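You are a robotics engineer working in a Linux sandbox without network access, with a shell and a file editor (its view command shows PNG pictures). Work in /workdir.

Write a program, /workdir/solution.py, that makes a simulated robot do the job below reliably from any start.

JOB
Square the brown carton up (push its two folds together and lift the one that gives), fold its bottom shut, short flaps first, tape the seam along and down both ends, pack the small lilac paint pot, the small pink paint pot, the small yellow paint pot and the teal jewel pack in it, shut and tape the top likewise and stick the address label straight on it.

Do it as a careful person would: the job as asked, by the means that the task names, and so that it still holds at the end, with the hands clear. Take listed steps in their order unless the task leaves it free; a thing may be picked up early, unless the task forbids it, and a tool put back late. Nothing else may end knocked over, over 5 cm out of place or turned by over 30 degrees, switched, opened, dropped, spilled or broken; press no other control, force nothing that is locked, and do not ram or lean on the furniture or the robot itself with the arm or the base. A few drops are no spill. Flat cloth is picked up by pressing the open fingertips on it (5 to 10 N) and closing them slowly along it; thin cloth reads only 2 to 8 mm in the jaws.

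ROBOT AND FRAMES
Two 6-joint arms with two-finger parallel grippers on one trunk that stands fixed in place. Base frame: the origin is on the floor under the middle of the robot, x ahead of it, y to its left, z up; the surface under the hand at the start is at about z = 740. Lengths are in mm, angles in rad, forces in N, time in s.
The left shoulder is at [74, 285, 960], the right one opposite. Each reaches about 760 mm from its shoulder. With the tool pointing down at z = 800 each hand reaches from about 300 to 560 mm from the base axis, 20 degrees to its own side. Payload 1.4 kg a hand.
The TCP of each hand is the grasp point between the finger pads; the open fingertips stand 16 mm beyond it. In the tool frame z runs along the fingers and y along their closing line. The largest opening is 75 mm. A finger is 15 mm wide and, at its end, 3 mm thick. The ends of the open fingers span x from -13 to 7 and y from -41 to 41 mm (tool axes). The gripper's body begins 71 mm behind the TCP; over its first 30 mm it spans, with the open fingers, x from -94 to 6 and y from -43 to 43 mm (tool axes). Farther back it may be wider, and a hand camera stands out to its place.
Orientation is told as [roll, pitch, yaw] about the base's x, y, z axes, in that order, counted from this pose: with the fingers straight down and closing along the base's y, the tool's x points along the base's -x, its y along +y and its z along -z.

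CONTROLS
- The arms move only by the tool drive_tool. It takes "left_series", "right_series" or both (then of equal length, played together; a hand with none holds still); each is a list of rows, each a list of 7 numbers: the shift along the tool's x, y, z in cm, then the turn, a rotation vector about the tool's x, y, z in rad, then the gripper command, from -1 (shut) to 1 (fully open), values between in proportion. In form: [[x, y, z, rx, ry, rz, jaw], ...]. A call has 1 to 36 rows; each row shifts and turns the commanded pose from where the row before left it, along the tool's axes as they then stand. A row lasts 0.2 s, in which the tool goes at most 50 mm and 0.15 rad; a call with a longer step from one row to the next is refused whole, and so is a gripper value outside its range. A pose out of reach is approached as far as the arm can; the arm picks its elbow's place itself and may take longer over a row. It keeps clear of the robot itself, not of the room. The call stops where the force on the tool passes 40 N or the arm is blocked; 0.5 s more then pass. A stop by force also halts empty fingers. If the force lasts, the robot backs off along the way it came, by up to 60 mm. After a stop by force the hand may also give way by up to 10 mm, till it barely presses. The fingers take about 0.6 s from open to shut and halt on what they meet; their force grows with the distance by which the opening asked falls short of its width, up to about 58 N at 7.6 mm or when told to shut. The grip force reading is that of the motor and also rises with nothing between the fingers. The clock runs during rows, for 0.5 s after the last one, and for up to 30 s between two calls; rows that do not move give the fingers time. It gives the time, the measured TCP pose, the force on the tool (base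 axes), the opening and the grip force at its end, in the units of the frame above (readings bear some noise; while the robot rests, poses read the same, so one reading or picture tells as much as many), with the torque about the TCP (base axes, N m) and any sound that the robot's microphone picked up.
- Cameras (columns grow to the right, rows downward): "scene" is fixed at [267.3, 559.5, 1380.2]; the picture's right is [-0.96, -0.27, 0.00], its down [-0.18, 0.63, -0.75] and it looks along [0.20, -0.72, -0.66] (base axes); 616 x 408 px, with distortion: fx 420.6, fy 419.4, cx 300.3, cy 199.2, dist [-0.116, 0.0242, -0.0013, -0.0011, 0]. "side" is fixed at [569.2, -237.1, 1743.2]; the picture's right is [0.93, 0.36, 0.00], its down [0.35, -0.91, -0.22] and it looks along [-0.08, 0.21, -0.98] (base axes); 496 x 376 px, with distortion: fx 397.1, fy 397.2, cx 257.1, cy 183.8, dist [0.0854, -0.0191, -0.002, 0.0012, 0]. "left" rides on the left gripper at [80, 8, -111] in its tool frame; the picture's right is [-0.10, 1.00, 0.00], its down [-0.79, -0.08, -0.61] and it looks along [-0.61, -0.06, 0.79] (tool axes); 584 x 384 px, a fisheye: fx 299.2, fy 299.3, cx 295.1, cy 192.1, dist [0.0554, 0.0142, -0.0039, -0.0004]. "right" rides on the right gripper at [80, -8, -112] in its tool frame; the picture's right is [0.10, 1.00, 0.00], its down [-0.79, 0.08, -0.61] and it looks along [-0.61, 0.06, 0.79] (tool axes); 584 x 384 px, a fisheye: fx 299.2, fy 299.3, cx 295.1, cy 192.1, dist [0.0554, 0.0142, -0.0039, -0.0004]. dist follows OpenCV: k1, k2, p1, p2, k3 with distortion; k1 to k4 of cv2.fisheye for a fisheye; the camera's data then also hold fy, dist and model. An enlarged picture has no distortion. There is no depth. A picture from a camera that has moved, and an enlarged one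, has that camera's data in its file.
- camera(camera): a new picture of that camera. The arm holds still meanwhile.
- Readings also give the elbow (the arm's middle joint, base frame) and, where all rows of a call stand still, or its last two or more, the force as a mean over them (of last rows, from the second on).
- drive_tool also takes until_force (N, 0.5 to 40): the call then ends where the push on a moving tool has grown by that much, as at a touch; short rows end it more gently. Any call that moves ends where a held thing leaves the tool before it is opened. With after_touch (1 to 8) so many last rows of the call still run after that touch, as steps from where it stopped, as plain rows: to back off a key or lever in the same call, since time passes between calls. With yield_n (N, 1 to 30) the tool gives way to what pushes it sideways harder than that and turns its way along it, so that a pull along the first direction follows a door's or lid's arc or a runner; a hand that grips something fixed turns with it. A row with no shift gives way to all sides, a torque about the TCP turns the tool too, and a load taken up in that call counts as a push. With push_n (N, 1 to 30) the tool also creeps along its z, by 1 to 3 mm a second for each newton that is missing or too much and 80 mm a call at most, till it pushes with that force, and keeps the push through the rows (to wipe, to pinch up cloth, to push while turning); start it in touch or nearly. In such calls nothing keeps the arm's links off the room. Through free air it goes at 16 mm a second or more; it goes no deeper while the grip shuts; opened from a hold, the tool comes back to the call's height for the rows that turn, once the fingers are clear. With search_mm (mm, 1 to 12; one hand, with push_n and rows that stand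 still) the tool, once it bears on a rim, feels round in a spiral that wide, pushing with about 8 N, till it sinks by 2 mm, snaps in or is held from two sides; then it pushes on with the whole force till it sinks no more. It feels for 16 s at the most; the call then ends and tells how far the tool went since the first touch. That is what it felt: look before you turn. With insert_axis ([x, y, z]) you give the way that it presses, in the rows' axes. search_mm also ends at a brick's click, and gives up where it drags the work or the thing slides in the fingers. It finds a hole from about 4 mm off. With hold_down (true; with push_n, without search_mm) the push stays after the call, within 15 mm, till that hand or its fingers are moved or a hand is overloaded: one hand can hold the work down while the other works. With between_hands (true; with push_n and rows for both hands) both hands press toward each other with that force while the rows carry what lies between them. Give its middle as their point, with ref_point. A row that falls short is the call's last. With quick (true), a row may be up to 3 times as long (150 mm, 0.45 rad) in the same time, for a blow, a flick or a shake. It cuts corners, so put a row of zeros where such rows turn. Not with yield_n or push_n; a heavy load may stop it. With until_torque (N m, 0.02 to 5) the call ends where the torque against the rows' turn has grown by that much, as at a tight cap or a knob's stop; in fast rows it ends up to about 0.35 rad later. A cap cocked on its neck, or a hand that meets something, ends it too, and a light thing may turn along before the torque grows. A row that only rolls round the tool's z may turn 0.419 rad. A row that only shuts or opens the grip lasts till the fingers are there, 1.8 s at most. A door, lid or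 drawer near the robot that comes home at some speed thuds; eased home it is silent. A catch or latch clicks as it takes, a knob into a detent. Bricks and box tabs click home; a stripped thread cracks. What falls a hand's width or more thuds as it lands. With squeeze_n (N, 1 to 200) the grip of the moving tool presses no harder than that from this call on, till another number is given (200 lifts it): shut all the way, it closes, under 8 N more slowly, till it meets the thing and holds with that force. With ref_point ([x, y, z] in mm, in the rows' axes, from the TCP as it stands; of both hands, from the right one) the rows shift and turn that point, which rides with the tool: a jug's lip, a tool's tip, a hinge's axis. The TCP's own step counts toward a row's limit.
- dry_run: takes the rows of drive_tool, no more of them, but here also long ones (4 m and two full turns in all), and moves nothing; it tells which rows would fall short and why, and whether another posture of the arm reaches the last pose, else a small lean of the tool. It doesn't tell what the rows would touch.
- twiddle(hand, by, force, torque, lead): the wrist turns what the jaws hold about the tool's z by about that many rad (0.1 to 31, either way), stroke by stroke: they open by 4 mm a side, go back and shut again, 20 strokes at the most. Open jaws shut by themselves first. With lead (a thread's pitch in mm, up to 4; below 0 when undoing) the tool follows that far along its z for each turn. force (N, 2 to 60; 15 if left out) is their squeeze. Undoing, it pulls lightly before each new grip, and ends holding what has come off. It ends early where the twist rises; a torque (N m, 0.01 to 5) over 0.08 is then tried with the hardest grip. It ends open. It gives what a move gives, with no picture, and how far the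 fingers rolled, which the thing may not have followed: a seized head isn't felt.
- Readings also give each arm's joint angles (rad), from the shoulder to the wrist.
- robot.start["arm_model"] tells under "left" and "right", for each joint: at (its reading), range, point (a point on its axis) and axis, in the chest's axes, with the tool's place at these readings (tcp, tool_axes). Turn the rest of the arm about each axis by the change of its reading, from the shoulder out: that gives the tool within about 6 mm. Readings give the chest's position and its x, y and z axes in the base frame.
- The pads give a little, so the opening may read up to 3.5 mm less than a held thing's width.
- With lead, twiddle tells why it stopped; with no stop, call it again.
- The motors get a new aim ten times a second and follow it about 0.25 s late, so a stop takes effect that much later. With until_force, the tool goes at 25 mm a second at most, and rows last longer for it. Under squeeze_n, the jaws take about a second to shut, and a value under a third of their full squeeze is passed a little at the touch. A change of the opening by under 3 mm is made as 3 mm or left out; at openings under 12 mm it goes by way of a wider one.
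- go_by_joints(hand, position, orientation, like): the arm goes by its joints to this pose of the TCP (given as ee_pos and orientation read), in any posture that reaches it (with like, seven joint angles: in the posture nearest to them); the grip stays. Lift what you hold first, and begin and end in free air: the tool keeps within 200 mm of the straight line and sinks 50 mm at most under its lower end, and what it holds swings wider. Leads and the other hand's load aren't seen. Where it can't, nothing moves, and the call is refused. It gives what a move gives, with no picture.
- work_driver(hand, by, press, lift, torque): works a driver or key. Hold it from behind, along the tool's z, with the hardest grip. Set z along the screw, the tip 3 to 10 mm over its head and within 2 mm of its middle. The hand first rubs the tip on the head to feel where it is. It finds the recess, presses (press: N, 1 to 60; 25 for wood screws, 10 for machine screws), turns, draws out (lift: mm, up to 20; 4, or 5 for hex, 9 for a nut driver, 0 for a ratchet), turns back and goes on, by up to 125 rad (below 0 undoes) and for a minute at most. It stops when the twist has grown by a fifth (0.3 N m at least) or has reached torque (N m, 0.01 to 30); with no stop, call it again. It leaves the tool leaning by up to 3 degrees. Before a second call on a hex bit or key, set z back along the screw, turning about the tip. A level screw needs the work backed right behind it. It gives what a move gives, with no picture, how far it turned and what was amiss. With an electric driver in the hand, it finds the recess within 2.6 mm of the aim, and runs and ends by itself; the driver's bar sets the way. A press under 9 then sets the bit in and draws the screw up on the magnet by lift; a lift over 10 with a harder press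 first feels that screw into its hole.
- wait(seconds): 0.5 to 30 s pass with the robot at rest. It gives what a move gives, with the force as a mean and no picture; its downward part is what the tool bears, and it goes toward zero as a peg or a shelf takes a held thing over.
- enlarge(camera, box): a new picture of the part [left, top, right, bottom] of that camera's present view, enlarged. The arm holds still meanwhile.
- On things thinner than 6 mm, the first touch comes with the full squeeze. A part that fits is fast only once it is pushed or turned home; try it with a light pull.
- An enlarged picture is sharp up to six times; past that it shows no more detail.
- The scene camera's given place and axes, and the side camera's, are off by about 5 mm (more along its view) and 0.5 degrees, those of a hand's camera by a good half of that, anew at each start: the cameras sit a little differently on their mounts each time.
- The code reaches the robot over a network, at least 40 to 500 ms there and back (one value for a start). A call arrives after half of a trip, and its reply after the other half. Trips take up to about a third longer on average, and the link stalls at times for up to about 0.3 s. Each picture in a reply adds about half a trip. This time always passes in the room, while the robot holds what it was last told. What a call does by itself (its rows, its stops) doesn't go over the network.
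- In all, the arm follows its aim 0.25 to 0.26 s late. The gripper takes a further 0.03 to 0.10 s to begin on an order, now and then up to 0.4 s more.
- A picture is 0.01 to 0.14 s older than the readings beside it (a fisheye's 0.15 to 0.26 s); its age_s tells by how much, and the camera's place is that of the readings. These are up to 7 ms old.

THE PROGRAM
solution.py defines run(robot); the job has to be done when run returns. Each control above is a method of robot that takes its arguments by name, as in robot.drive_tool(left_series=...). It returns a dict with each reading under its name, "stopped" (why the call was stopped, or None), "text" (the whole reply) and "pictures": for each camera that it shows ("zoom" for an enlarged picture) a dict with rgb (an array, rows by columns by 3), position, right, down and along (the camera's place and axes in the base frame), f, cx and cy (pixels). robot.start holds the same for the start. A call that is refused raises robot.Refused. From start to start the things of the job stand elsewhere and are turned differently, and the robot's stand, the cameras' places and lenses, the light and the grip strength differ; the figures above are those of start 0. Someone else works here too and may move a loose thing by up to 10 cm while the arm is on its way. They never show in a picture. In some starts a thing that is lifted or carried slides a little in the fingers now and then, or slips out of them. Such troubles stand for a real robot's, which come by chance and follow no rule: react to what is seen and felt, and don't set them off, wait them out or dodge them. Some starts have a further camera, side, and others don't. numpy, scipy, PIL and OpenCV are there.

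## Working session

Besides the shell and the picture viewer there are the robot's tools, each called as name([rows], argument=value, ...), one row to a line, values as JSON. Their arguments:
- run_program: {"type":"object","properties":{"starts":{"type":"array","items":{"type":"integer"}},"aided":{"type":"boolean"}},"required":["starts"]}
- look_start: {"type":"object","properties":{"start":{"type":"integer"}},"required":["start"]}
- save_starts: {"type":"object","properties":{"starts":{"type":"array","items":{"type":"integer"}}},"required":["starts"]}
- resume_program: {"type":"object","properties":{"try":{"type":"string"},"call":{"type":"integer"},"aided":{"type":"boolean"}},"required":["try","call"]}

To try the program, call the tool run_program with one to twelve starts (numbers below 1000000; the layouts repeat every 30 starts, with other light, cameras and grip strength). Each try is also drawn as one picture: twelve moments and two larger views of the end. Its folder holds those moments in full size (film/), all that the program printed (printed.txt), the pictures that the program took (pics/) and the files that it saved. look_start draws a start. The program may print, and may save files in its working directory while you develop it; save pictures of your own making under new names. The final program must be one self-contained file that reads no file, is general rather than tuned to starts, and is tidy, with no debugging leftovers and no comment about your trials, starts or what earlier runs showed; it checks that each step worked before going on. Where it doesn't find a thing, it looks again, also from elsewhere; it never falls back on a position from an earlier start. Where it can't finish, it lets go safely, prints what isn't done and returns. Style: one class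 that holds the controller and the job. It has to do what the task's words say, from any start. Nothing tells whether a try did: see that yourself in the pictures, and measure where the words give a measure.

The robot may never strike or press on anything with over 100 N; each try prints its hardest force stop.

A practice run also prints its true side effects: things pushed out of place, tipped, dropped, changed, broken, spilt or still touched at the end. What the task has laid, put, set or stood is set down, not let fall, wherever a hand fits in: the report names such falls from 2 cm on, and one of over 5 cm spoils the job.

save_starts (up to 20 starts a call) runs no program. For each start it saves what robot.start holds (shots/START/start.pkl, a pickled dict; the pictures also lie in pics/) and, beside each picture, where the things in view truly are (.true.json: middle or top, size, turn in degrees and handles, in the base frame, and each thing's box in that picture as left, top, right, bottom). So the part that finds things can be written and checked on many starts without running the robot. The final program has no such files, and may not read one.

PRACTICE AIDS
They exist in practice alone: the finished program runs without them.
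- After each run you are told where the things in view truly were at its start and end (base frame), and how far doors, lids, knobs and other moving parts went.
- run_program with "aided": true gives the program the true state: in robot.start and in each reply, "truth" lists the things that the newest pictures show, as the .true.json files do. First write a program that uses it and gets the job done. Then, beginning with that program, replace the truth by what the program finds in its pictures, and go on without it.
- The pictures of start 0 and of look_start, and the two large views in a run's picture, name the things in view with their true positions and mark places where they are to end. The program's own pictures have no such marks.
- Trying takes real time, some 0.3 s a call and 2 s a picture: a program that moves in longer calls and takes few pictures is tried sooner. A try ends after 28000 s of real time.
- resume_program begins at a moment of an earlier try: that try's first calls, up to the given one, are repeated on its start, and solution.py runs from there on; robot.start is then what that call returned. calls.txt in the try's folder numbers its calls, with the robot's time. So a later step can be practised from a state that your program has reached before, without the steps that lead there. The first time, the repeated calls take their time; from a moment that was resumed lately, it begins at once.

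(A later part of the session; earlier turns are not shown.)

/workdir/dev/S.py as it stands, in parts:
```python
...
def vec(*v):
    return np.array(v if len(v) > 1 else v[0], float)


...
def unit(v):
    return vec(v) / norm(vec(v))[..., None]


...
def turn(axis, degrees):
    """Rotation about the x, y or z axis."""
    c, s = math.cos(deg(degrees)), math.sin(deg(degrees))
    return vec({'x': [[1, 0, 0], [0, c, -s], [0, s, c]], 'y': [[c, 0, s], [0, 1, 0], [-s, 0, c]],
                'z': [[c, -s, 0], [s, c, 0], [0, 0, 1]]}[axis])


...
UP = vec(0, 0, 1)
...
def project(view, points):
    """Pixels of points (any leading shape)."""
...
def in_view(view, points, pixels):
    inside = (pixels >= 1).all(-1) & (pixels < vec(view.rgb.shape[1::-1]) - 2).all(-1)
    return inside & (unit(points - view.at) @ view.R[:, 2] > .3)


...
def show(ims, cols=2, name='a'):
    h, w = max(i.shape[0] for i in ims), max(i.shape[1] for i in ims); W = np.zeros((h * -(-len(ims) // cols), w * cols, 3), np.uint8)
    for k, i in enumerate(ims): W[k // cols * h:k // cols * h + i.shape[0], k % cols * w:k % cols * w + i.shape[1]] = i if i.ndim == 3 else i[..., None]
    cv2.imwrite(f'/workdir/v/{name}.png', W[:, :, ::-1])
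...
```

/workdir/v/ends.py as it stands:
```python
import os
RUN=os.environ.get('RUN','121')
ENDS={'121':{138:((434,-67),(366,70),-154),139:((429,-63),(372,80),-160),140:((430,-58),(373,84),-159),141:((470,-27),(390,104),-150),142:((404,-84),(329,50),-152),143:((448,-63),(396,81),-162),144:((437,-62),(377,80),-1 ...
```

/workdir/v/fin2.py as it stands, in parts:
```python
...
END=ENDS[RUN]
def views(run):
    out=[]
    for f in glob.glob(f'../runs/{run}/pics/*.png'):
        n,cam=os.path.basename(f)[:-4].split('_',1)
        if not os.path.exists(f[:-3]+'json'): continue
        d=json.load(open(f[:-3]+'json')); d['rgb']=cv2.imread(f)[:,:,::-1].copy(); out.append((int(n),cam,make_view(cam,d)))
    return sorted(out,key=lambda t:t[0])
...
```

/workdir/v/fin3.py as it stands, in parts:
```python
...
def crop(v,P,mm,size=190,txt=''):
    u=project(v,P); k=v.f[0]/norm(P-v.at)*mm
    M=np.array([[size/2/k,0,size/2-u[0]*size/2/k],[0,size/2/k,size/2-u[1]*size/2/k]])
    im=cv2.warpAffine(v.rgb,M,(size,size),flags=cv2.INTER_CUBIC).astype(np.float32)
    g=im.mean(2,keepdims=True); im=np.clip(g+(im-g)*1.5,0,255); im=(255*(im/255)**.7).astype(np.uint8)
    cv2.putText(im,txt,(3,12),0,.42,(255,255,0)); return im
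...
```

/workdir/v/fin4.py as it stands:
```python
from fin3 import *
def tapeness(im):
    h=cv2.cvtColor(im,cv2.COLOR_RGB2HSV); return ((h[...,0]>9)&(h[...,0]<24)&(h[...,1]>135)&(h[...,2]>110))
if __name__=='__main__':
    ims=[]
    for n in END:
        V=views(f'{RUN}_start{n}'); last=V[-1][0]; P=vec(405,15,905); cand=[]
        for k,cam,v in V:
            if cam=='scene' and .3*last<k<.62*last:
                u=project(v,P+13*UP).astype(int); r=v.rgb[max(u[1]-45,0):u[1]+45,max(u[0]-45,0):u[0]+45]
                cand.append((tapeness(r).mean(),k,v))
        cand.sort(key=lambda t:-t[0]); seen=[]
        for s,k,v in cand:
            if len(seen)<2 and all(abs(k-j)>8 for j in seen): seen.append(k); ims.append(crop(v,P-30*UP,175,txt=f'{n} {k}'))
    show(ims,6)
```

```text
truly, parts that move: brown carton left bottom flap turns from 90 (shut) to 0 (open) degrees: 0 at the start, 0 to 159.7 on the way, 89.7 at the end; brown carton front bottom flap turns from 90 (shut) to 0 (open) degrees: 0 at the start, 0 to 90.6 on the way, 90 at the end; brown carton left wall turns from 90 (shut) to 0 (open) degrees: 2 at the start, 2 to 135 on the way, 88.9 at the end; brown carton back bottom flap turns from 90 (shut) to 0 (open) degrees: 0 at the start, -0.2 to 90.4 on the way, 90 at the end; brown carton right bottom flap turns from 90 (shut) to 0 (open) degrees: -0 at the start, -0 to 167 on the way, 89.7 at the end; brown carton back wall turns from 90 (shut) to 0 (open) degrees: 178 at the start, 45 to 178 on the way, 91.1 at the end; brown carton left top flap turns from 90 (shut) to 0 (open) degrees: 0 at the start, -1.5 to 160.9 on the way, 90.3 at the end; brown carton front top flap turns from 90 (shut) to 0 (open) degrees: 0 at the start, -0.9 to 90.4 on the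 way, 90.3 at the end
The parcel is packed, taped and labelled.

start 195: the program ran to its end; ended at 894 s after 461 calls; force stops 0; side effects: none; picture: runs/131_start195/film.png
truly, at the start (base frame, mm): brown carton middle [283.0, 416.0, 742.0], turned -43.0 degrees; small lilac paint pot middle [522.0, 222.0, 759.0], turned 163.0 degrees; brown carton inside top [253.0, 384.0, 818.0], turned -43.0 degrees; small pink paint pot middle [722.0, 110.0, 759.0], turned 147.0 degrees; small yellow paint pot middle [487.0, 136.0, 759.0], turned -35.0 degrees; teal jewel pack middle [614.0, 128.0, 753.0], turned 94.0 degrees; address label middle [648.0, 282.0, 815.0], turned -30.0 degrees; brown carton left bottom flap middle [200.0, 378.0, 748.0], turned to 0.0 degrees (shut 90.0, open 0.0); brown carton front bottom flap middle [223.0, 351.0, 742.0], turned to 0.0 degrees (shut 90.0, open 0.0); brown carton left wall middle [258.0, 440.0, 748.0], turned to 2.0 degrees (shut 90.0, open 0.0); brown carton back bottom flap middle [334.0, 250.0, 751.0], turned to 0.0 degrees (shut 90.0, open 0.0); brown carton back wall middle [394.0, 315.0, 751.0], turned to 178.0 degrees (shut 90.0, open 0.0); brown carton left top flap middle [315.0, 503.0, 748.0], turned to 0.0 degrees (shut 90.0, open 0.0); brown carton front top flap middle [343.0, 482.0, 742.0], turned to 0.0 degrees (shut 90.0, open 0.0); brown carton right bottom flap middle [363.0, 229.0, 744.0], turned to -0.0 degrees (shut 90.0, open 0.0); brown carton back top flap middle [454.0, 381.0, 751.0], turned to 0.0 degrees (shut 90.0, open 0.0)
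truly, at the end (base frame, mm): brown carton middle [462.0, 265.0, 850.0], turned -78.0 degrees; small lilac paint pot middle [498.0, 505.0, 759.0], turned -163.0 degrees; brown carton inside top [505.0, 274.0, 927.0], turned -78.0 degrees; small pink paint pot middle [315.0, 561.0, 759.0], turned 179.0 degrees; small yellow paint pot middle [357.0, 622.0, 759.0], turned 33.0 degrees; teal jewel pack middle [240.0, 525.0, 753.0], turned -166.0 degrees; address label middle [648.0, 282.0, 815.0], turned -30.0 degrees; brown carton left bottom flap middle [463.0, 381.0, 962.0], turned to -0.1 degrees (shut 90.0, open 0.0); brown carton front bottom flap middle [419.0, 256.0, 927.0], turned to 0.4 degrees (shut 90.0, open 0.0); brown carton left wall middle [505.0, 389.0, 888.0], turned to 91.2 degrees (shut 90.0, open 0.0); brown carton back bottom flap middle [548.0, 286.0, 1003.0], turned to 0.4 degrees (shut 90.0, open 0.0); red tape gun middle [194.0, 639.0, 769.0], turned 53.0 degrees; brown carton right bottom flap middle [508.0, 162.0, 962.0], turned to 0.0 degrees (shut 90.0, open 0.0); brown carton left top flap middle [546.0, 397.0, 815.0], turned to 1.3 degrees (shut 90.0, open 0.0); brown carton front top flap middle [506.0, 274.0, 773.0], turned to 0.8 degrees (shut 90.0, open 0.0); brown carton back wall middle [592.0, 295.0, 926.0], turned to 88.8 degrees (shut 90.0, open 0.0)
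truly, parts that move: brown carton left bottom flap turns from 90 (shut) to 0 (open) degrees: 0 at the start, -0.1 to 0.5 on the way, -0.1 at the end; brown carton front bottom flap turns from 90 (shut) to 0 (open) degrees: 0 at the start, 0 to 1.1 on the way, 0.4 at the end; brown carton left wall turns from 90 (shut) to 0 (open) degrees: 2 at the start, 2 to 135 on the way, 91.2 at the end; brown carton back bottom flap turns from 90 (shut) to 0 (open) degrees: 0 at the start, 0 to 0.7 on the way, 0.4 at the end; brown carton back wall turns from 90 (shut) to 0 (open) degrees: 178 at the start, 45 to 178 on the way, 88.8 at the end; brown carton left top flap turns from 90 (shut) to 0 (open) degrees: 0 at the start, -0.1 to 1.3 on the way, 1.3 at the end; brown carton front top flap turns from 90 (shut) to 0 (open) degrees: 0 at the start, 0 to 1 on the way, 0.8 at the end; brown carton right bottom flap turns from 90 (shut) to 0 (open) degrees: -0 at the start, -0 to -0 on the way, 0 at the end
Trying to square the carton up: the right hand cannot get at the blank
Trying to square the carton up: the carton is not to be seen
Trying to shut and tape the bottom: there is no room on the table to work on the carton
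Trying to shut and tape the bottom: there is no room on the table to work on the carton
Trying to shut and tape the bottom: there is no room on the table to work on the carton
Not done: shut and tape the bottom, turn the carton over, pack the goods, shut and tape the top, stick the label on, put the tape gun back

start 196: the program ran to its end; ended at 1360 s after 838 calls; force stops 0; side effects: none; picture: runs/131_start196/film.png
truly, at the start (base frame, mm): brown carton middle [507.0, 48.0, 742.0], turned -112.0 degrees; small lilac paint pot middle [494.0, -273.0, 759.0], turned -89.0 degrees; brown carton inside top [466.0, 65.0, 818.0], turned -112.0 degrees; small pink paint pot middle [413.0, -282.0, 759.0], turned 114.0 degrees; small yellow paint pot middle [321.0, -279.0, 759.0], turned 173.0 degrees; teal jewel pack middle [357.0, -395.0, 753.0], turned -139.0 degrees; address label middle [591.0, -257.0, 815.0], turned -85.0 degrees; brown carton back bottom flap middle [369.0, -57.0, 751.0], turned to 0.0 degrees (shut 90.0, open 0.0); brown carton right bottom flap middle [359.0, -91.0, 744.0], turned to -0.0 degrees (shut 90.0, open 0.0); brown carton front bottom flap middle [425.0, 82.0, 742.0], turned to 0.0 degrees (shut 90.0, open 0.0); brown carton left bottom flap middle [442.0, 113.0, 748.0], turned to 0.0 degrees (shut 90.0, open 0.0); brown carton right wall middle [437.0, -123.0, 744.0], turned to 2.0 degrees (shut 90.0, open 0.0); brown carton back wall middle [451.0, -91.0, 751.0], turned to 178.0 degrees (shut 90.0, open 0.0); brown carton left wall middle [521.0, 81.0, 748.0], turned to 2.0 degrees (shut 90.0, open 0.0); brown carton right top flap middle [516.0, -155.0, 744.0], turned to -0.0 degrees (shut 90.0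, open 0.0); brown carton back top flap middle [533.0, -124.0, 751.0], turned to 0.0 degrees (shut 90.0, open 0.0)
truly, at the end (base frame, mm): brown carton middle [422.0, -60.0, 792.0], turned -158.0 degrees; address label middle [410.0, -14.0, 845.0], turned -67.0 degrees; red tape gun middle [473.0, 314.0, 769.0], turned 10.0 degrees; brown carton back wall middle [362.0, 82.0, 792.0], turned to 91.2 degrees (shut 90.0, open 0.0); brown carton back top flap middle [377.0, 47.0, 843.0], turned to 90.3 degrees (shut 90.0, open 0.0); brown carton right top flap middle [324.0, -15.0, 839.0], turned to 90.0 degrees (shut 90.0, open 0.0); brown carton right wall middle [288.0, -30.0, 792.0], turned to 88.8 degrees (shut 90.0, open 0.0); brown carton front top flap middle [408.0, -24.0, 843.0], turned to 90.0 degrees (shut 90.0, open 0.0)
truly, parts that move: brown carton back bottom flap turns from 90 (shut) to 0 (open) degrees: 0 at the start, 0 to 90.4 on the way, 90 at the end; brown carton right bottom flap turns from 90 (shut) to 0 (open) degrees: -0 at the start, -0 to 168.1 on the way, 89.7 at the end; brown carton front bottom flap turns from 90 (shut) to 0 (open) degrees: 0 at the start, 0 to 90.6 on the way, 90 at the end; brown carton left bottom flap turns from 90 (shut) to 0 (open) degrees: 0 at the start, 0 to 163.1 on the way, 89.7 at the end; brown carton right wall turns from 90 (shut) to 0 (open) degrees: 2 at the start, 2 to 135 on the way, 88.8 at the end; brown carton back wall turns from 90 (shut) to 0 (open) degrees: 178 at the start, 45 to 178 on the way, 91.2 at the end; brown carton left wall turns from 90 (shut) to 0 (open) degrees: 2 at the start, 2 to 135 on the way, 88.8 at the end; brown carton right top flap turns from 90 (shut) to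 0 (open) degrees: -0 at the start, -0.6 to 149 on the way, 90 at the end
The parcel is packed, taped and labelled.

start 197: the program ran to its end; ended at 1417 s after 846 calls; force stops 0; side effects: none; picture: runs/131_start197/film.png
truly, at the start (base frame, mm): brown carton middle [528.0, 43.0, 742.0], turned -121.0 degrees; small lilac paint pot middle [303.0, -196.0, 759.0], turned 74.0 degrees; brown carton inside top [489.0, 66.0, 818.0], turned -121.0 degrees; small pink paint pot middle [589.0, -221.0, 759.0], turned -107.0 degrees; small yellow paint pot middle [415.0, -444.0, 759.0], turned -108.0 degrees; teal jewel pack middle [365.0, -359.0, 753.0], turned -19.0 degrees; address label middle [563.0, -388.0, 815.0], turned -112.0 degrees; brown carton back bottom flap middle [374.0, -39.0, 751.0], turned to 0.0 degrees (shut 90.0, open 0.0); brown carton right bottom flap middle [359.0, -71.0, 744.0], turned to -0.0 degrees (shut 90.0, open 0.0); brown carton front bottom flap middle [452.0, 89.0, 742.0], turned to 0.0 degrees (shut 90.0, open 0.0); brown carton left bottom flap middle [473.0, 117.0, 748.0], turned to 0.0 degrees (shut 90.0, open 0.0); brown carton back wall middle [450.0, -85.0, 751.0], turned to 178.0 degrees (shut 90.0, open 0.0); label feeder middle [587.0, -398.0, 777.0], turned -112.0 degrees; brown carton right wall middle [432.0, -115.0, 744.0], turned to 2.0 degrees (shut 90.0, open 0.0); brown carton right top flap middle [505.0, -159.0, 744.0], turned to -0.0 degrees (shut 90.0, open 0.0); brown carton back top flap middle [526.0, -131.0, 751.0], turned to 0.0 degrees (shut 90.0, open 0.0)
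truly, at the end (base frame, mm): brown carton middle [435.0, -90.0, 792.0], turned -156.0 degrees; address label middle [417.0, -43.0, 845.0], turned -66.0 degrees; red tape gun middle [467.0, 272.0, 769.0], turned 12.0 degrees; brown carton right top flap middle [335.0, -49.0, 837.0], turned to 92.7 degrees (shut 90.0, open 0.0); brown carton right wall middle [300.0, -65.0, 792.0], turned to 88.5 degrees (shut 90.0, open 0.0); brown carton front top flap middle [420.0, -55.0, 843.0], turned to 90.3 degrees (shut 90.0, open 0.0); brown carton back wall middle [370.0, 49.0, 792.0], turned to 91.5 degrees (shut 90.0, open 0.0); brown carton back top flap middle [385.0, 14.0, 843.0], turned to 90.4 degrees (shut 90.0, open 0.0)
truly, parts that move: brown carton back bottom flap turns from 90 (shut) to 0 (open) degrees: 0 at the start, 0 to 90 on the way, 90 at the end; brown carton right bottom flap turns from 90 (shut) to 0 (open) degrees: -0 at the start, -0 to 162.3 on the way, 89.7 at the end; brown carton front bottom flap turns from 90 (shut) to 0 (open) degrees: 0 at the start, 0 to 90.5 on the way, 90 at the end; brown carton left bottom flap turns from 90 (shut) to 0 (open) degrees: 0 at the start, 0 to 166.1 on the way, 89.7 at the end; brown carton back wall turns from 90 (shut) to 0 (open) degrees: 178 at the start, 45 to 178 on the way, 91.5 at the end; brown carton right wall turns from 90 (shut) to 0 (open) degrees: 2 at the start, 2 to 135 on the way, 88.5 at the end; brown carton right top flap turns from 90 (shut) to 0 (open) degrees: -0 at the start, -0.6 to 165.2 on the way, 92.7 at the end; brown carton back top flap turns from 90 (shut) to 0 (open) degrees: 0 at the start, -1.2 to 90.5 on the way, 90.4 at the end
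The parcel is packed, taped and labelled.

start 198: the program ran to its end; ended at 1471 s after 907 calls; force stops 0; side effects: none; picture: runs/131_start198/film.png
truly, at the start (base frame, mm): brown carton middle [509.0, -22.0, 742.0], turned -100.0 degrees; small lilac paint pot middle [370.0, -329.0, 759.0], turned 95.0 degrees; brown carton inside top [465.0, -15.0, 818.0], turned -100.0 degrees; small pink paint pot middle [297.0, -229.0, 759.0], turned -137.0 degrees; small yellow paint pot middle [472.0, -331.0, 759.0], turned 10.0 degrees; teal jewel pack middle [389.0, -432.0, 753.0], turned 148.0 degrees; address label middle [496.0, -452.0, 815.0], turned -97.0 degrees; brown carton front bottom flap middle [421.0, -7.0, 742.0], turned to 0.0 degrees (shut 90.0, open 0.0); brown carton left bottom flap middle [431.0, 27.0, 748.0], turned to 0.0 degrees (shut 90.0, open 0.0); brown carton back bottom flap middle [396.0, -155.0, 751.0], turned to 0.0 degrees (shut 90.0, open 0.0); brown carton right bottom flap middle [394.0, -190.0, 744.0], turned to -0.0 degrees (shut 90.0, open 0.0); brown carton left wall middle [515.0, 12.0, 748.0], turned to 2.0 degrees (shut 90.0, open 0.0); brown carton back wall middle [483.0, -170.0, 751.0], turned to 178.0 degrees (shut 90.0, open 0.0); label feeder middle [522.0, -455.0, 777.0], turned -97.0 degrees; red tape gun middle [481.0, 215.0, 769.0], turned 8.0 degrees; brown carton left top flap middle [599.0, -2.0, 748.0], turned to 0.0 degrees (shut 90.0, open 0.0)
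truly, at the end (base frame, mm): brown carton middle [419.0, -108.0, 792.0], turned -168.0 degrees; address label middle [416.0, -66.0, 845.0], turned -78.0 degrees; label feeder middle [522.0, -455.0, 777.0], turned -97.0 degrees; brown carton right top flap middle [330.0, -47.0, 839.0], turned to 90.9 degrees (shut 90.0, open 0.0); brown carton right wall middle [293.0, -56.0, 792.0], turned to 88.7 degrees (shut 90.0, open 0.0); brown carton front top flap middle [412.0, -70.0, 843.0], turned to 90.4 degrees (shut 90.0, open 0.0); red tape gun middle [480.0, 211.0, 769.0], turned 7.0 degrees; brown carton back wall middle [385.0, 42.0, 792.0], turned to 91.3 degrees (shut 90.0, open 0.0)
truly, parts that move: brown carton front bottom flap turns from 90 (shut) to 0 (open) degrees: 0 at the start, -1.5 to 90.5 on the way, 90.1 at the end; brown carton left bottom flap turns from 90 (shut) to 0 (open) degrees: 0 at the start, 0 to 166.2 on the way, 89.8 at the end; brown carton back bottom flap turns from 90 (shut) to 0 (open) degrees: 0 at the start, -1.5 to 90.4 on the way, 90 at the end; brown carton right bottom flap turns from 90 (shut) to 0 (open) degrees: -0 at the start, -0 to 161.3 on the way, 89.7 at the end; brown carton left wall turns from 90 (shut) to 0 (open) degrees: 2 at the start, 2 to 135 on the way, 88.7 at the end; brown carton back wall turns from 90 (shut) to 0 (open) degrees: 178 at the start, 45 to 178 on the way, 91.3 at the end; brown carton left top flap turns from 90 (shut) to 0 (open) degrees: 0 at the start, -1.7 to 167 on the way, 93.6 at the end; brown carton back top flap turns from 90 (shut) to 0 (open) degrees: 0 at the start, -1.9 to 90.6 on the way, 90.4 at the end
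The parcel is packed, taped and labelled.

start 199: the program ran to its end; ended at 1314 s after 815 calls; force stops 0; side effects: none; picture: runs/131_start199/film.png
truly, at the start (base frame, mm): brown carton middle [517.0, 100.0, 742.0], turned -88.0 degrees; small lilac paint pot middle [349.0, -116.0, 759.0], turned 124.0 degrees; brown carton inside top [472.0, 99.0, 818.0], turned -88.0 degrees; small pink paint pot middle [490.0, -359.0, 759.0], turned -137.0 degrees; small yellow paint pot middle [417.0, -242.0, 759.0], turned -101.0 degrees; teal jewel pack middle [385.0, -327.0, 753.0], turned 141.0 degrees; address label middle [607.0, -231.0, 815.0], turned -99.0 degrees; brown carton front bottom flap middle [428.0, 98.0, 742.0], turned to 0.0 degrees (shut 90.0, open 0.0); brown carton left bottom flap middle [431.0, 133.0, 748.0], turned to 0.0 degrees (shut 90.0, open 0.0); brown carton back bottom flap middle [432.0, -52.0, 751.0], turned to 0.0 degrees (shut 90.0, open 0.0); brown carton left wall middle [516.0, 135.0, 748.0], turned to 2.0 degrees (shut 90.0, open 0.0); brown carton back wall middle [521.0, -50.0, 751.0], turned to 178.0 degrees (shut 90.0, open 0.0); red tape gun middle [460.0, 324.0, 769.0], turned 10.0 degrees; label feeder middle [633.0, -235.0, 777.0], turned -99.0 degrees; brown carton left top flap middle [601.0, 137.0, 748.0], turned to 0.0 degrees (shut 90.0, open 0.0); brown carton front top flap middle [605.0, 102.0, 742.0], turned to 0.0 degrees (shut 90.0, open 0.0)
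truly, at the end (base frame, mm): brown carton middle [431.0, -68.0, 792.0], turned -158.0 degrees; address label middle [414.0, -24.0, 845.0], turned -68.0 degrees; red tape gun middle [464.0, 324.0, 769.0], turned 10.0 degrees; brown carton back wall middle [369.0, 73.0, 792.0], turned to 92.1 degrees (shut 90.0, open 0.0); brown carton right top flap middle [331.0, -24.0, 839.0], turned to 90.9 degrees (shut 90.0, open 0.0); brown carton right wall middle [296.0, -39.0, 792.0], turned to 87.9 degrees (shut 90.0, open 0.0); brown carton back top flap middle [383.0, 38.0, 843.0], turned to 90.3 degrees (shut 90.0, open 0.0); brown carton front top flap middle [417.0, -32.0, 843.0], turned to 90.3 degrees (shut 90.0, open 0.0)
truly, parts that move: brown carton front bottom flap turns from 90 (shut) to 0 (open) degrees: 0 at the start, -0.8 to 90.4 on the way, 90 at the end; brown carton left bottom flap turns from 90 (shut) to 0 (open) degrees: 0 at the start, 0 to 165.5 on the way, 89.7 at the end; brown carton back bottom flap turns from 90 (shut) to 0 (open) degrees: 0 at the start, -0.4 to 90.4 on the way, 90 at the end; brown carton left wall turns from 90 (shut) to 0 (open) degrees: 2 at the start, 2 to 135 on the way, 87.9 at the end; brown carton back wall turns from 90 (shut) to 0 (open) degrees: 178 at the start, 45 to 178 on the way, 92.1 at the end; brown carton left top flap turns from 90 (shut) to 0 (open) degrees: 0 at the start, -2.1 to 164.8 on the way, 92.2 at the end; brown carton front top flap turns from 90 (shut) to 0 (open) degrees: 0 at the start, -0.3 to 90.3 on the way, 90.3 at the end; brown carton right bottom flap turns from 90 (shut) to 0 (open) degrees: -0 at the start, -0 to 162.5 on the way, 89.7 at the end
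The parcel is packed, taped and labelled.
```

```bash
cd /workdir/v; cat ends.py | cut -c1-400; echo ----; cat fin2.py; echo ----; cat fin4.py
```

```text
bash: exit: : numeric argument required
```

View /workdir/runs/131_start195/film.png

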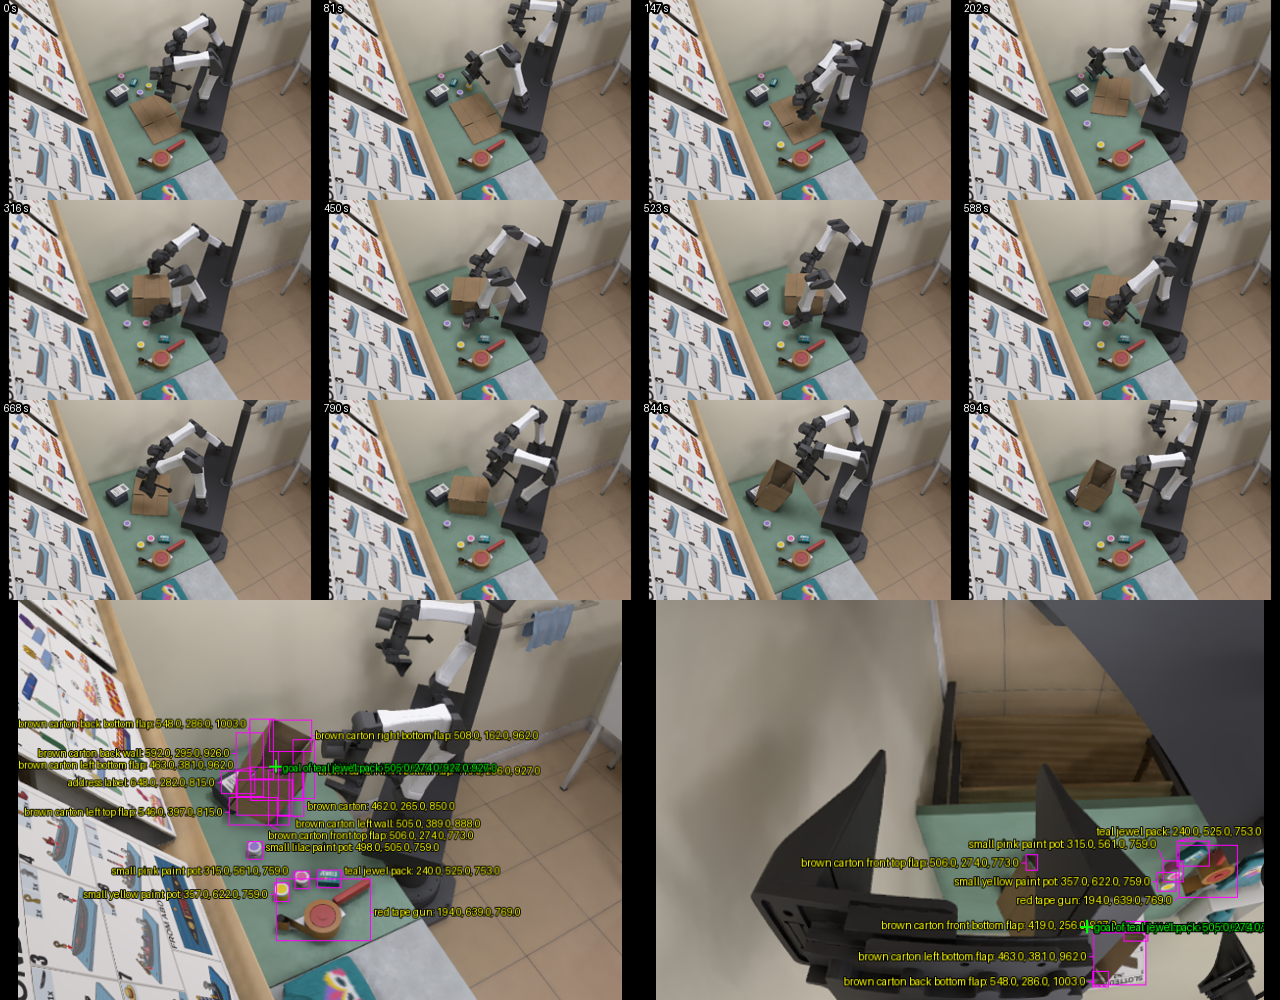

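```bash
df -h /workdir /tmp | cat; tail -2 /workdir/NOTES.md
```

```text
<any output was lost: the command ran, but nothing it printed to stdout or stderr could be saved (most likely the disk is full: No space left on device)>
```

```bash
cd /workdir/runs && rm -rf 0[0-9][0-9]_start*/views 1[01][0-9]_start*/views; df -h /workdir /tmp; du -sh /workdir/runs /workdir/v /workdir/shots /tmp/bash_jobs.* 2>/dev/null; ls -la /workdir/solution.py /workdir/v/final_1*.py
```

```text
Filesystem      Size  Used Avail Use% Mounted on
/dev/vda        252G   46G   36G  57% /
/dev/vda        252G   46G   36G  57% /
44G	/workdir/runs
63M	/workdir/v
151M	/workdir/shots
4.0K	/tmp/bash_jobs.1000
-rw-r--r-- 1 agent agent 146207 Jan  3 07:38 /workdir/solution.py
-rw-r--r-- 1 agent agent 139094 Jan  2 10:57 /workdir/v/final_114.py
-rw-r--r-- 1 agent agent 140737 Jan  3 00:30 /workdir/v/final_121.py
-rw-r--r-- 1 agent agent 146207 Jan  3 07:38 /workdir/v/final_131.py
```

```bash
cd /workdir/v; cmp ../solution.py final_131.py && echo "solution = final_131"; for d in ../runs/131_start*; do echo -n "$(basename $d):$(ls $d/pics | wc -l)/$(find $d -type f -size 0 | wc -l) "; done; echo; cat ends.py | cut -c1-400; echo ----; cat fin2.py; echo ----; cat fin4.py
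```

```text
solution = final_131
131_start188:712/0 131_start189:690/0 131_start190:754/0 131_start191:688/0 131_start192:866/0 131_start193:786/0 131_start194:738/0 131_start195:392/0 131_start196:688/0 131_start197:714/0 131_start198:736/0 131_start199:680/0 
import os
RUN=os.environ.get('RUN','121')
ENDS={'121':{138:((434,-67),(366,70),-154),139:((429,-63),(372,80),-160),140:((430,-58),(373,84),-159),141:((470,-27),(390,104),-150),142:((404,-84),(329,50),-152),143:((448,-63),(396,81),-162),144:((437,-62),(377,80),-158),145:((431,-91),(374,51),-159),146:((422,-63),(364,79),-159),147:((424,-40),(358,99),-156),148:((428,-61),(371,81),-160),149:((421,-72),(372,74),-162)}}
----
import sys,glob,os,json; sys.path.insert(0,'../dev')
from S import *
from ends import *
END=ENDS[RUN]
def views(run):
    out=[]
    for f in glob.glob(f'../runs/{run}/pics/*.png'):
        n,cam=os.path.basename(f)[:-4].split('_',1)
        if not os.path.exists(f[:-3]+'json'): continue
        d=json.load(open(f[:-3]+'json')); d['rgb']=cv2.imread(f)[:,:,::-1].copy(); out.append((int(n),cam,make_view(cam,d)))
    return sorted(out,key=lambda t:t[0])
def final(n):
    a,b,yaw=END[n]; at=vec((a[0]+b[0])/2,(a[1]+b[1])/2,0); G=turn('z',yaw+180); V=views(f'{RUN}_start{n}'); last=V[-1][0]; out=[]
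    for nrm,P,A,box,back in ((UP,at+844.7*UP,G,(-125,125,-85,85,0,1.),60),)+tuple((s*G[:,0],at+792*UP+s*114*G[:,0],np.c_[G[:,1]*s,UP,G[:,0]*s],(-85,85,-65,65,0,1.),110) for s in (-1,1)):
        best=(0,np.zeros((9,9,3),np.uint8),'')
        for k,cam,v in V:
            if k<last-back or not in_view(v,P,project(v,P)): continue
            im=ortho(v,P,A,*box); r=im.astype(int); h,w=r.shape[:2]; r=r[20:h-20,20:w-20]; brown=((r[...,0]>r[...,2]+8)|(r.min(2)>130)).mean()
            sc=min(v.f[0]/norm(P-v.at),1)*(unit(v.at-P)@nrm)*brown**4
            if sc>best[0]: best=sc,im,f'{last-k} {cam}'
        out.append(best[1:])
    im=np.zeros((170,250+340,3),np.uint8); x=0
    for (i,t),w in zip(out,(250,170,170)):
        im[:i.shape[0],x:x+i.shape[1]]=i; cv2.putText(im,f'{n} {t}',(x+5,163),0,.45,(255,255,255)); x+=w
    return im
if __name__=='__main__': show([final(n) for n in END],2)
----
from fin3 import *
def tapeness(im):
    h=cv2.cvtColor(im,cv2.COLOR_RGB2HSV); return ((h[...,0]>9)&(h[...,0]<24)&(h[...,1]>135)&(h[...,2]>110))
if __name__=='__main__':
    ims=[]
    for n in END:
        V=views(f'{RUN}_start{n}'); last=V[-1][0]; P=vec(405,15,905); cand=[]
        for k,cam,v in V:
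            if cam=='scene' and .3*last<k<.62*last:
                u=project(v,P+13*UP).astype(int); r=v.rgb[max(u[1]-45,0):u[1]+45,max(u[0]-45,0):u[0]+45]
                cand.append((tapeness(r).mean(),k,v))
        cand.sort(key=lambda t:-t[0]); seen=[]
        for s,k,v in cand:
            if len(seen)<2 and all(abs(k-j)>8 for j in seen): seen.append(k); ims.append(crop(v,P-30*UP,175,txt=f'{n} {k}'))
    show(ims,6)
```

```bash
cd /workdir/v; cat >> ends.py <<'E'
ENDS['131']={188:((424,-58),(363,83),-158),189:((436,-77),(372,63),-157),190:((465,-49),(391,85),-152),191:((423,-87),(338,41),-148),192:((433,-65),(339,56),-143),193:((435,-65),(384,80),-161),194:((449,-14),(379,123),-154),196:((422,-60),(362,82),-158),197:((435,-90),(370,49),-156),198:((419,-108),(385,42),-168),199:((431,-68),(369,73),-158)}
E
export OMP_NUM_THREADS=1; RUN=131 python3 fin2.py && cp a.png chk_top.png; RUN=131 python3 fin4.py && cp a.png chk_bottom.png; cat fin3.py | cut -c1-220
```

```text
from fin2 import *
def crop(v,P,mm,size=190,txt=''):
    u=project(v,P); k=v.f[0]/norm(P-v.at)*mm
    M=np.array([[size/2/k,0,size/2-u[0]*size/2/k],[0,size/2/k,size/2-u[1]*size/2/k]])
    im=cv2.warpAffine(v.rgb,M,(size,size),flags=cv2.INTER_CUBIC).astype(np.float32)
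    g=im.mean(2,keepdims=True); im=np.clip(g+(im-g)*1.5,0,255); im=(255*(im/255)**.7).astype(np.uint8)
    cv2.putText(im,txt,(3,12),0,.42,(255,255,0)); return im
if __name__=='__main__':
    ims=[]
    for n,(a,b,yaw) in END.items():
        at=vec((a[0]+b[0])/2,(a[1]+b[1])/2,0); G=turn('z',yaw+180); V=views(f'{RUN}_start{n}'); last=V[-1][0]
        P=at+800*UP+112*G[:,0]
        sc=[t for t in V if t[1]=='scene']
        f=sorted(glob.glob(f'../runs/{RUN}_start{n}/film/*.png'))[-1]
        fv=sc[-1][2]; 
        best=[]
        for k,cam,v in V:
            if k<last-85 or cam=='right' or not in_view(v,P,project(v,P)): continue
            u=project(v,P).astype(int); r=v.rgb[max(u[1]-12,0):u[1]+12,max(u[0]-12,0):u[0]+12].astype(int)
            best.append(((r[...,0]>r[...,2]+12).mean()*(.15+max(unit(v.at-P)@G[:,0],0)),k,cam,v))
        best.sort(key=lambda t:-t[0]); seen=[]
        for s,k,cam,v in best:
            if len(seen)<2 and all(cam!=c or abs(k-j)>12 for j,c in seen): seen.append((k,cam)); ims.append(crop(v,P,95,txt=f'{n} -{last-k} {cam}'))
        ims+= [np.zeros((190,190,3),np.uint8)]*(2-len(seen))
    show(ims,6)
```

View /workdir/v/chk_top.png

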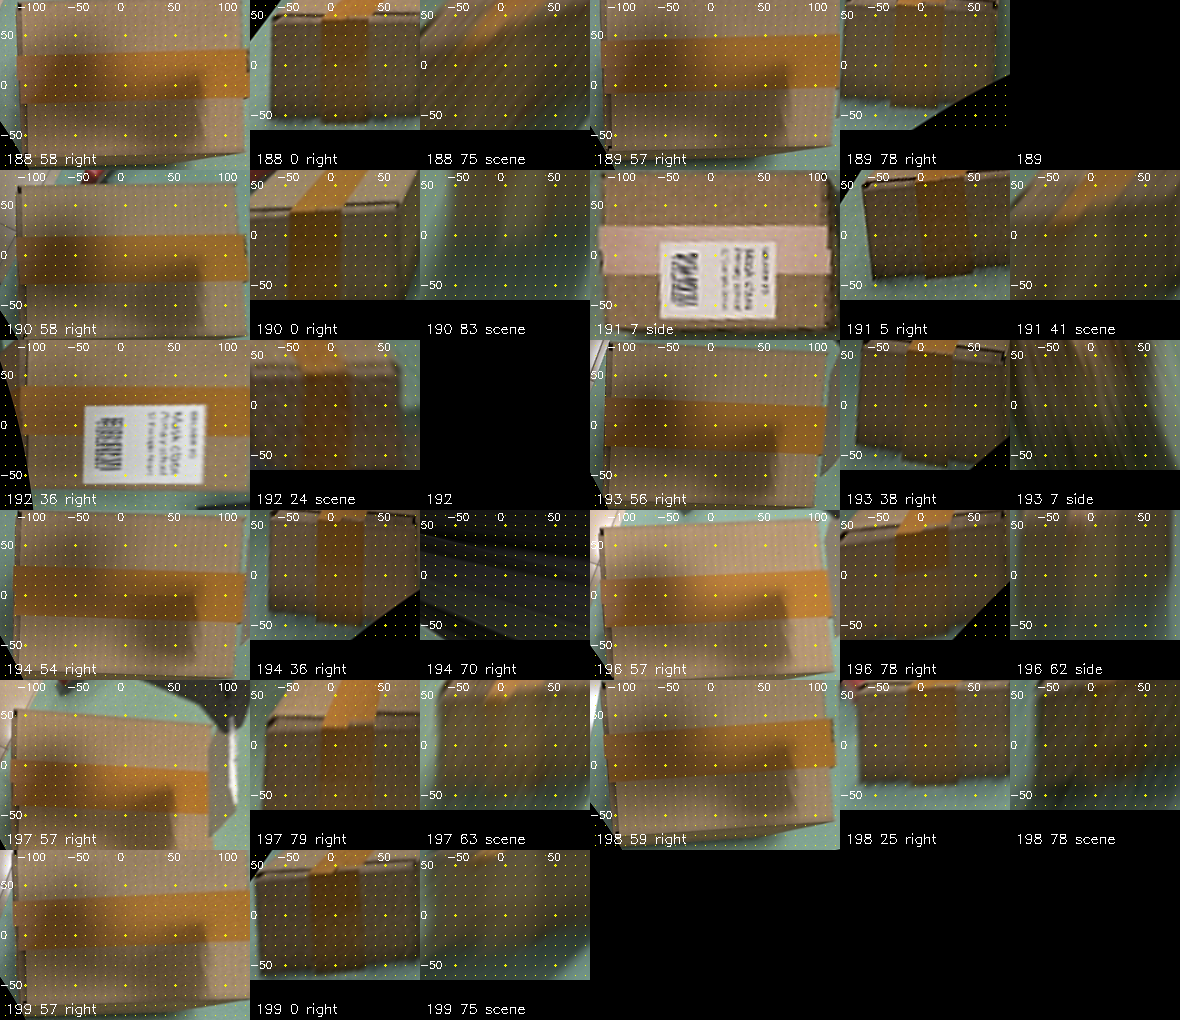

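View /workdir/v/chk_bottom.png

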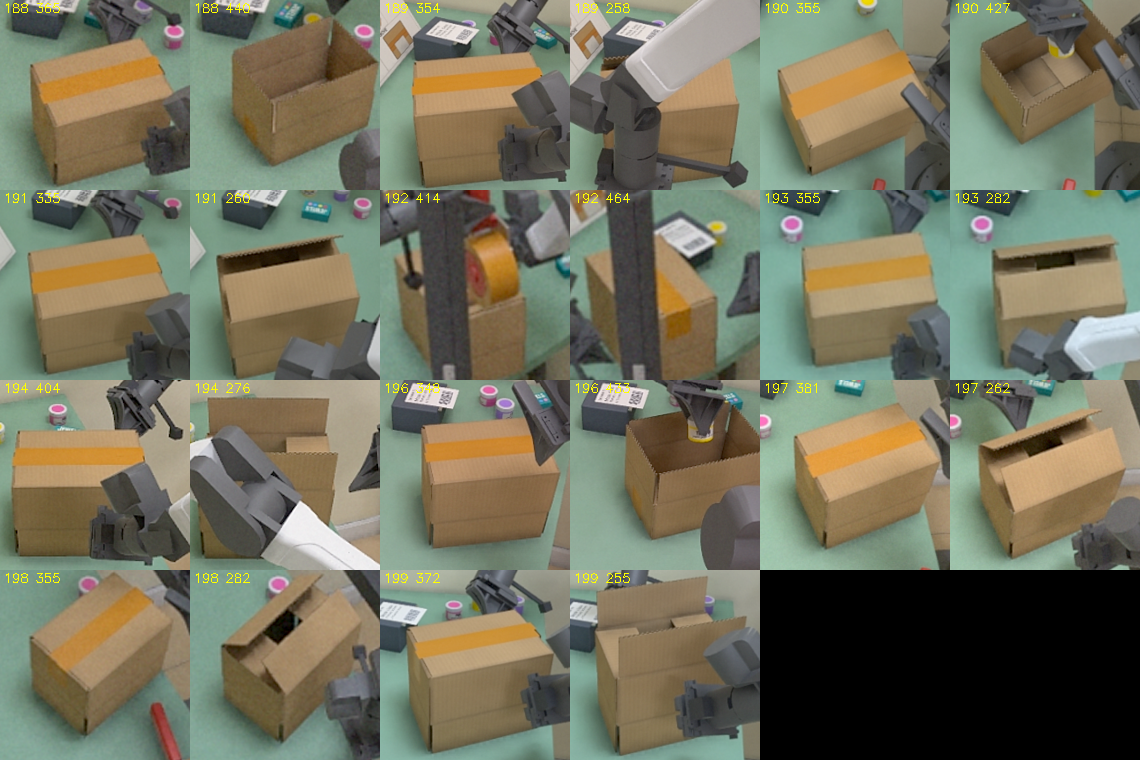

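```bash
cd /workdir/v; export OMP_NUM_THREADS=1; RUN=131 python3 fin3.py && cp a.png chk_far.png; cat > w196.py <<'E'
from fin3 import *
ims=[]
for n in (196,):
    a,b,yaw=END[n]; at=vec((a[0]+b[0])/2,(a[1]+b[1])/2,0); G=turn('z',yaw+180); V=views(f'{RUN}_start{n}'); last=V[-1][0]
    P=at+790*UP-112*G[:,0]
    for k,cam,v in V:
        if k>last-85 and cam=='right' and in_view(v,P,project(v,P)) and unit(v.at-P)@-G[:,0]>.3: ims.append(crop(v,P,105,txt=f'{n} -{last-k} {cam}'))
    ims=ims[-6:]
    P=vec(400,-10,820)
    sc=[(k,v) for k,cam,v in V if cam=='scene' and 335<k<560]
    for k,v in sc[::max(1,len(sc)//18)][:18]: ims.append(crop(v,P,190,txt=f'{n} {k}'))
show(ims,6)
E
RUN=131 python3 w196.py
```

```text
(no output)
```

View /workdir/v/a.png

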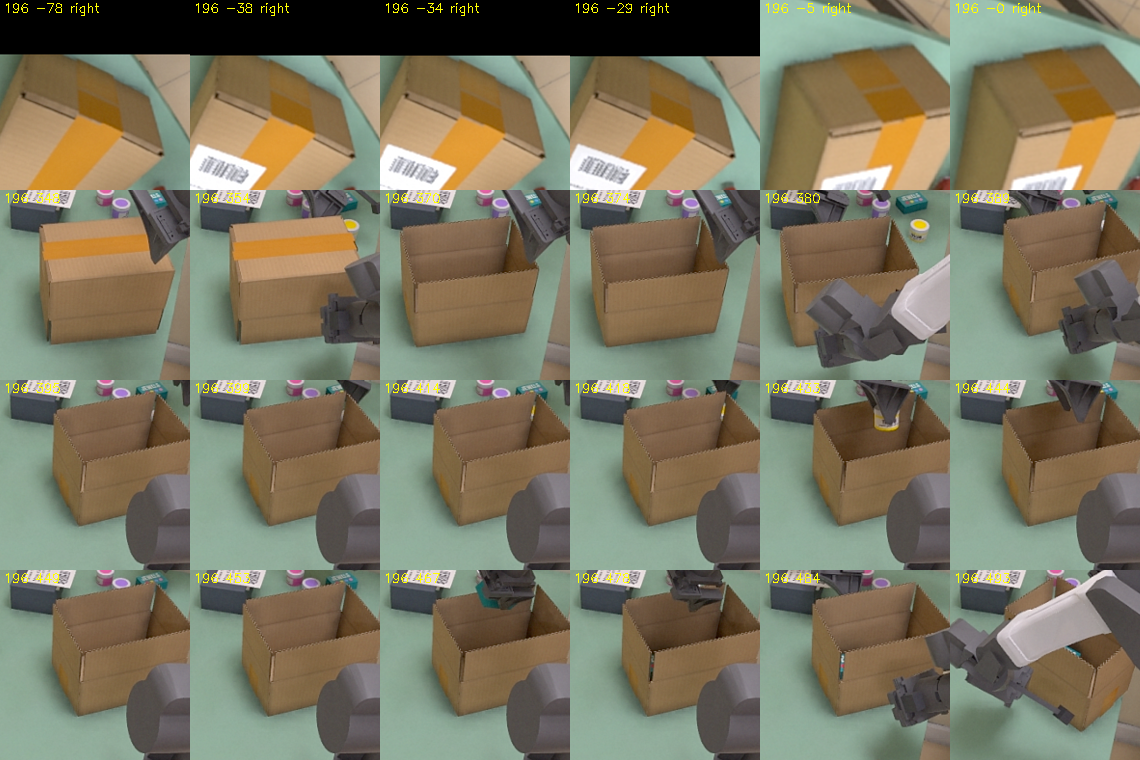

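View /workdir/v/chk_far.png

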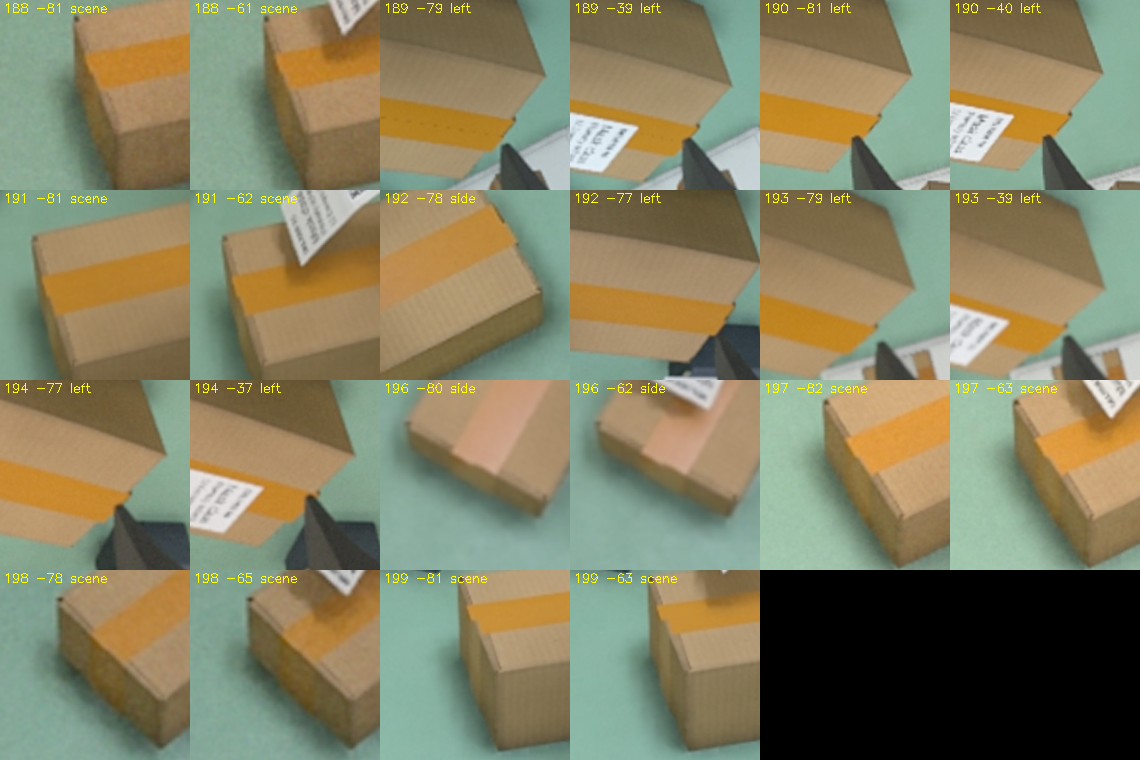

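```bash
cd /workdir/v; export OMP_NUM_THREADS=1; timeout 400 python3 ../dev/ideal.py 15 | tr ';' '\n' | cut -c1-260; grep -n "TIPPED *=\|^ROLLED\|^WORK\|^PACKING" ../src/*.py | cut -c1-220; grep -n "def position" -A32 ../src/g_goods.py
```

```text
== 15: sim 1430 cpu 54: erect(387 280 101°)14 via(330 411 101°) cpu8
 reloc yellow(490 129>380 640)
 reloc lilac(525 215>540 500)
 erect(412 280 101°)12
 reloc jewel(616 121>400 500)
 reloc pink(725 104>280 520)
 horts(437 130 95°)0
 horts(437 130 95°)0 stay
 longs(437 155 34°)5
 0.8
 longs(437 155 34°)5 stay
 y_gun(437 155 34°)5 stay
 h_gun(304 665 104°)14 via(326 710 104°) cpu7
 reloc pink(280 520>480 420)
 reloc jewel(400 500>440 540)
 pack(440 200 -19°)14
 pack(440 200 -2°)14
 0.2
 0.5
 0.2
 1.0
 horts(487 105 90°)4
 0.4
 0.2
 0.8
 horts(487 105 90°)4 stay
 longs(412 180 28°)4 cpu4
 0.6
 longs(412 180 28°)4 stay
 label(437 180 -25°)5
 label(437 180 -25°)5 stay
../src/b_const.py:25:WORK = vec(400, 20)                                     # where both arms work best
../src/b_const.py:26:PACKING = {'left': vec(440, 200), 'right': vec(380, -40)}      # where a hand gets upright into the carton
../src/b_const.py:27:TIPPED = [((-114, -164, TABLE), (114, -6, 993))]        # what the blank fills once it is stood up
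../src/b_const.py:28:ROLLED = [((-64, -79, TABLE), (164, 79, 920))]          # and the carton as it is turned over
217:    def position(self, name, mover, ideal, swings, tasks, feet, sweep=(), lane=NOTHING):
218-        """Clear a place at which some tasks can be done, and have the mover bring a thing there."""
219-        for bonus in (70, 100, 130, 160, 200, 250, 300, 300):
220-            station, stop = self.choose_station(name, ideal, swings, tasks, feet, sweep, lane, bonus)
221-            way = self.on_the_way(name, self.places[name], stop, (), 9) + self.on_the_way(name, stop, station, sweep, 9)
222-            self.make_room(self.rehearse(name, station, tasks, GOODS)[1], sum(way, []))
223-            if station is self.places[name]:
224-                return
225-            mover(stop)
226-
```

```bash
cd /workdir/v; export OMP_NUM_THREADS=1; cat > w195.py <<'E'
from fin3 import *
V=views('131_start195'); print(sorted({c for _,c,_ in V}))
cam='side' if any(c=='side' for _,c,_ in V) else 'scene'
sc=[(k,v) for k,c,v in V if c==cam]
print(len(sc))
ims=[]
for k,v in sc[18:][::max(1,(len(sc)-18)//36)][:42]: ims.append(crop(v,vec(450,290,780),330,txt=f'{k}'))
show(ims,7)
E
RUN=131 python3 w195.py; awk '{print $3}' ../runs/131_start195/calls.txt | sort | uniq -c; grep -n wait ../runs/131_start195/calls.txt
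```

```text
['left', 'right', 'scene', 'side']
46
    461 s
211:211 392.0 s wait
212:212 422.7 s wait
412:412 749.0 s wait
413:413 779.6 s wait
```

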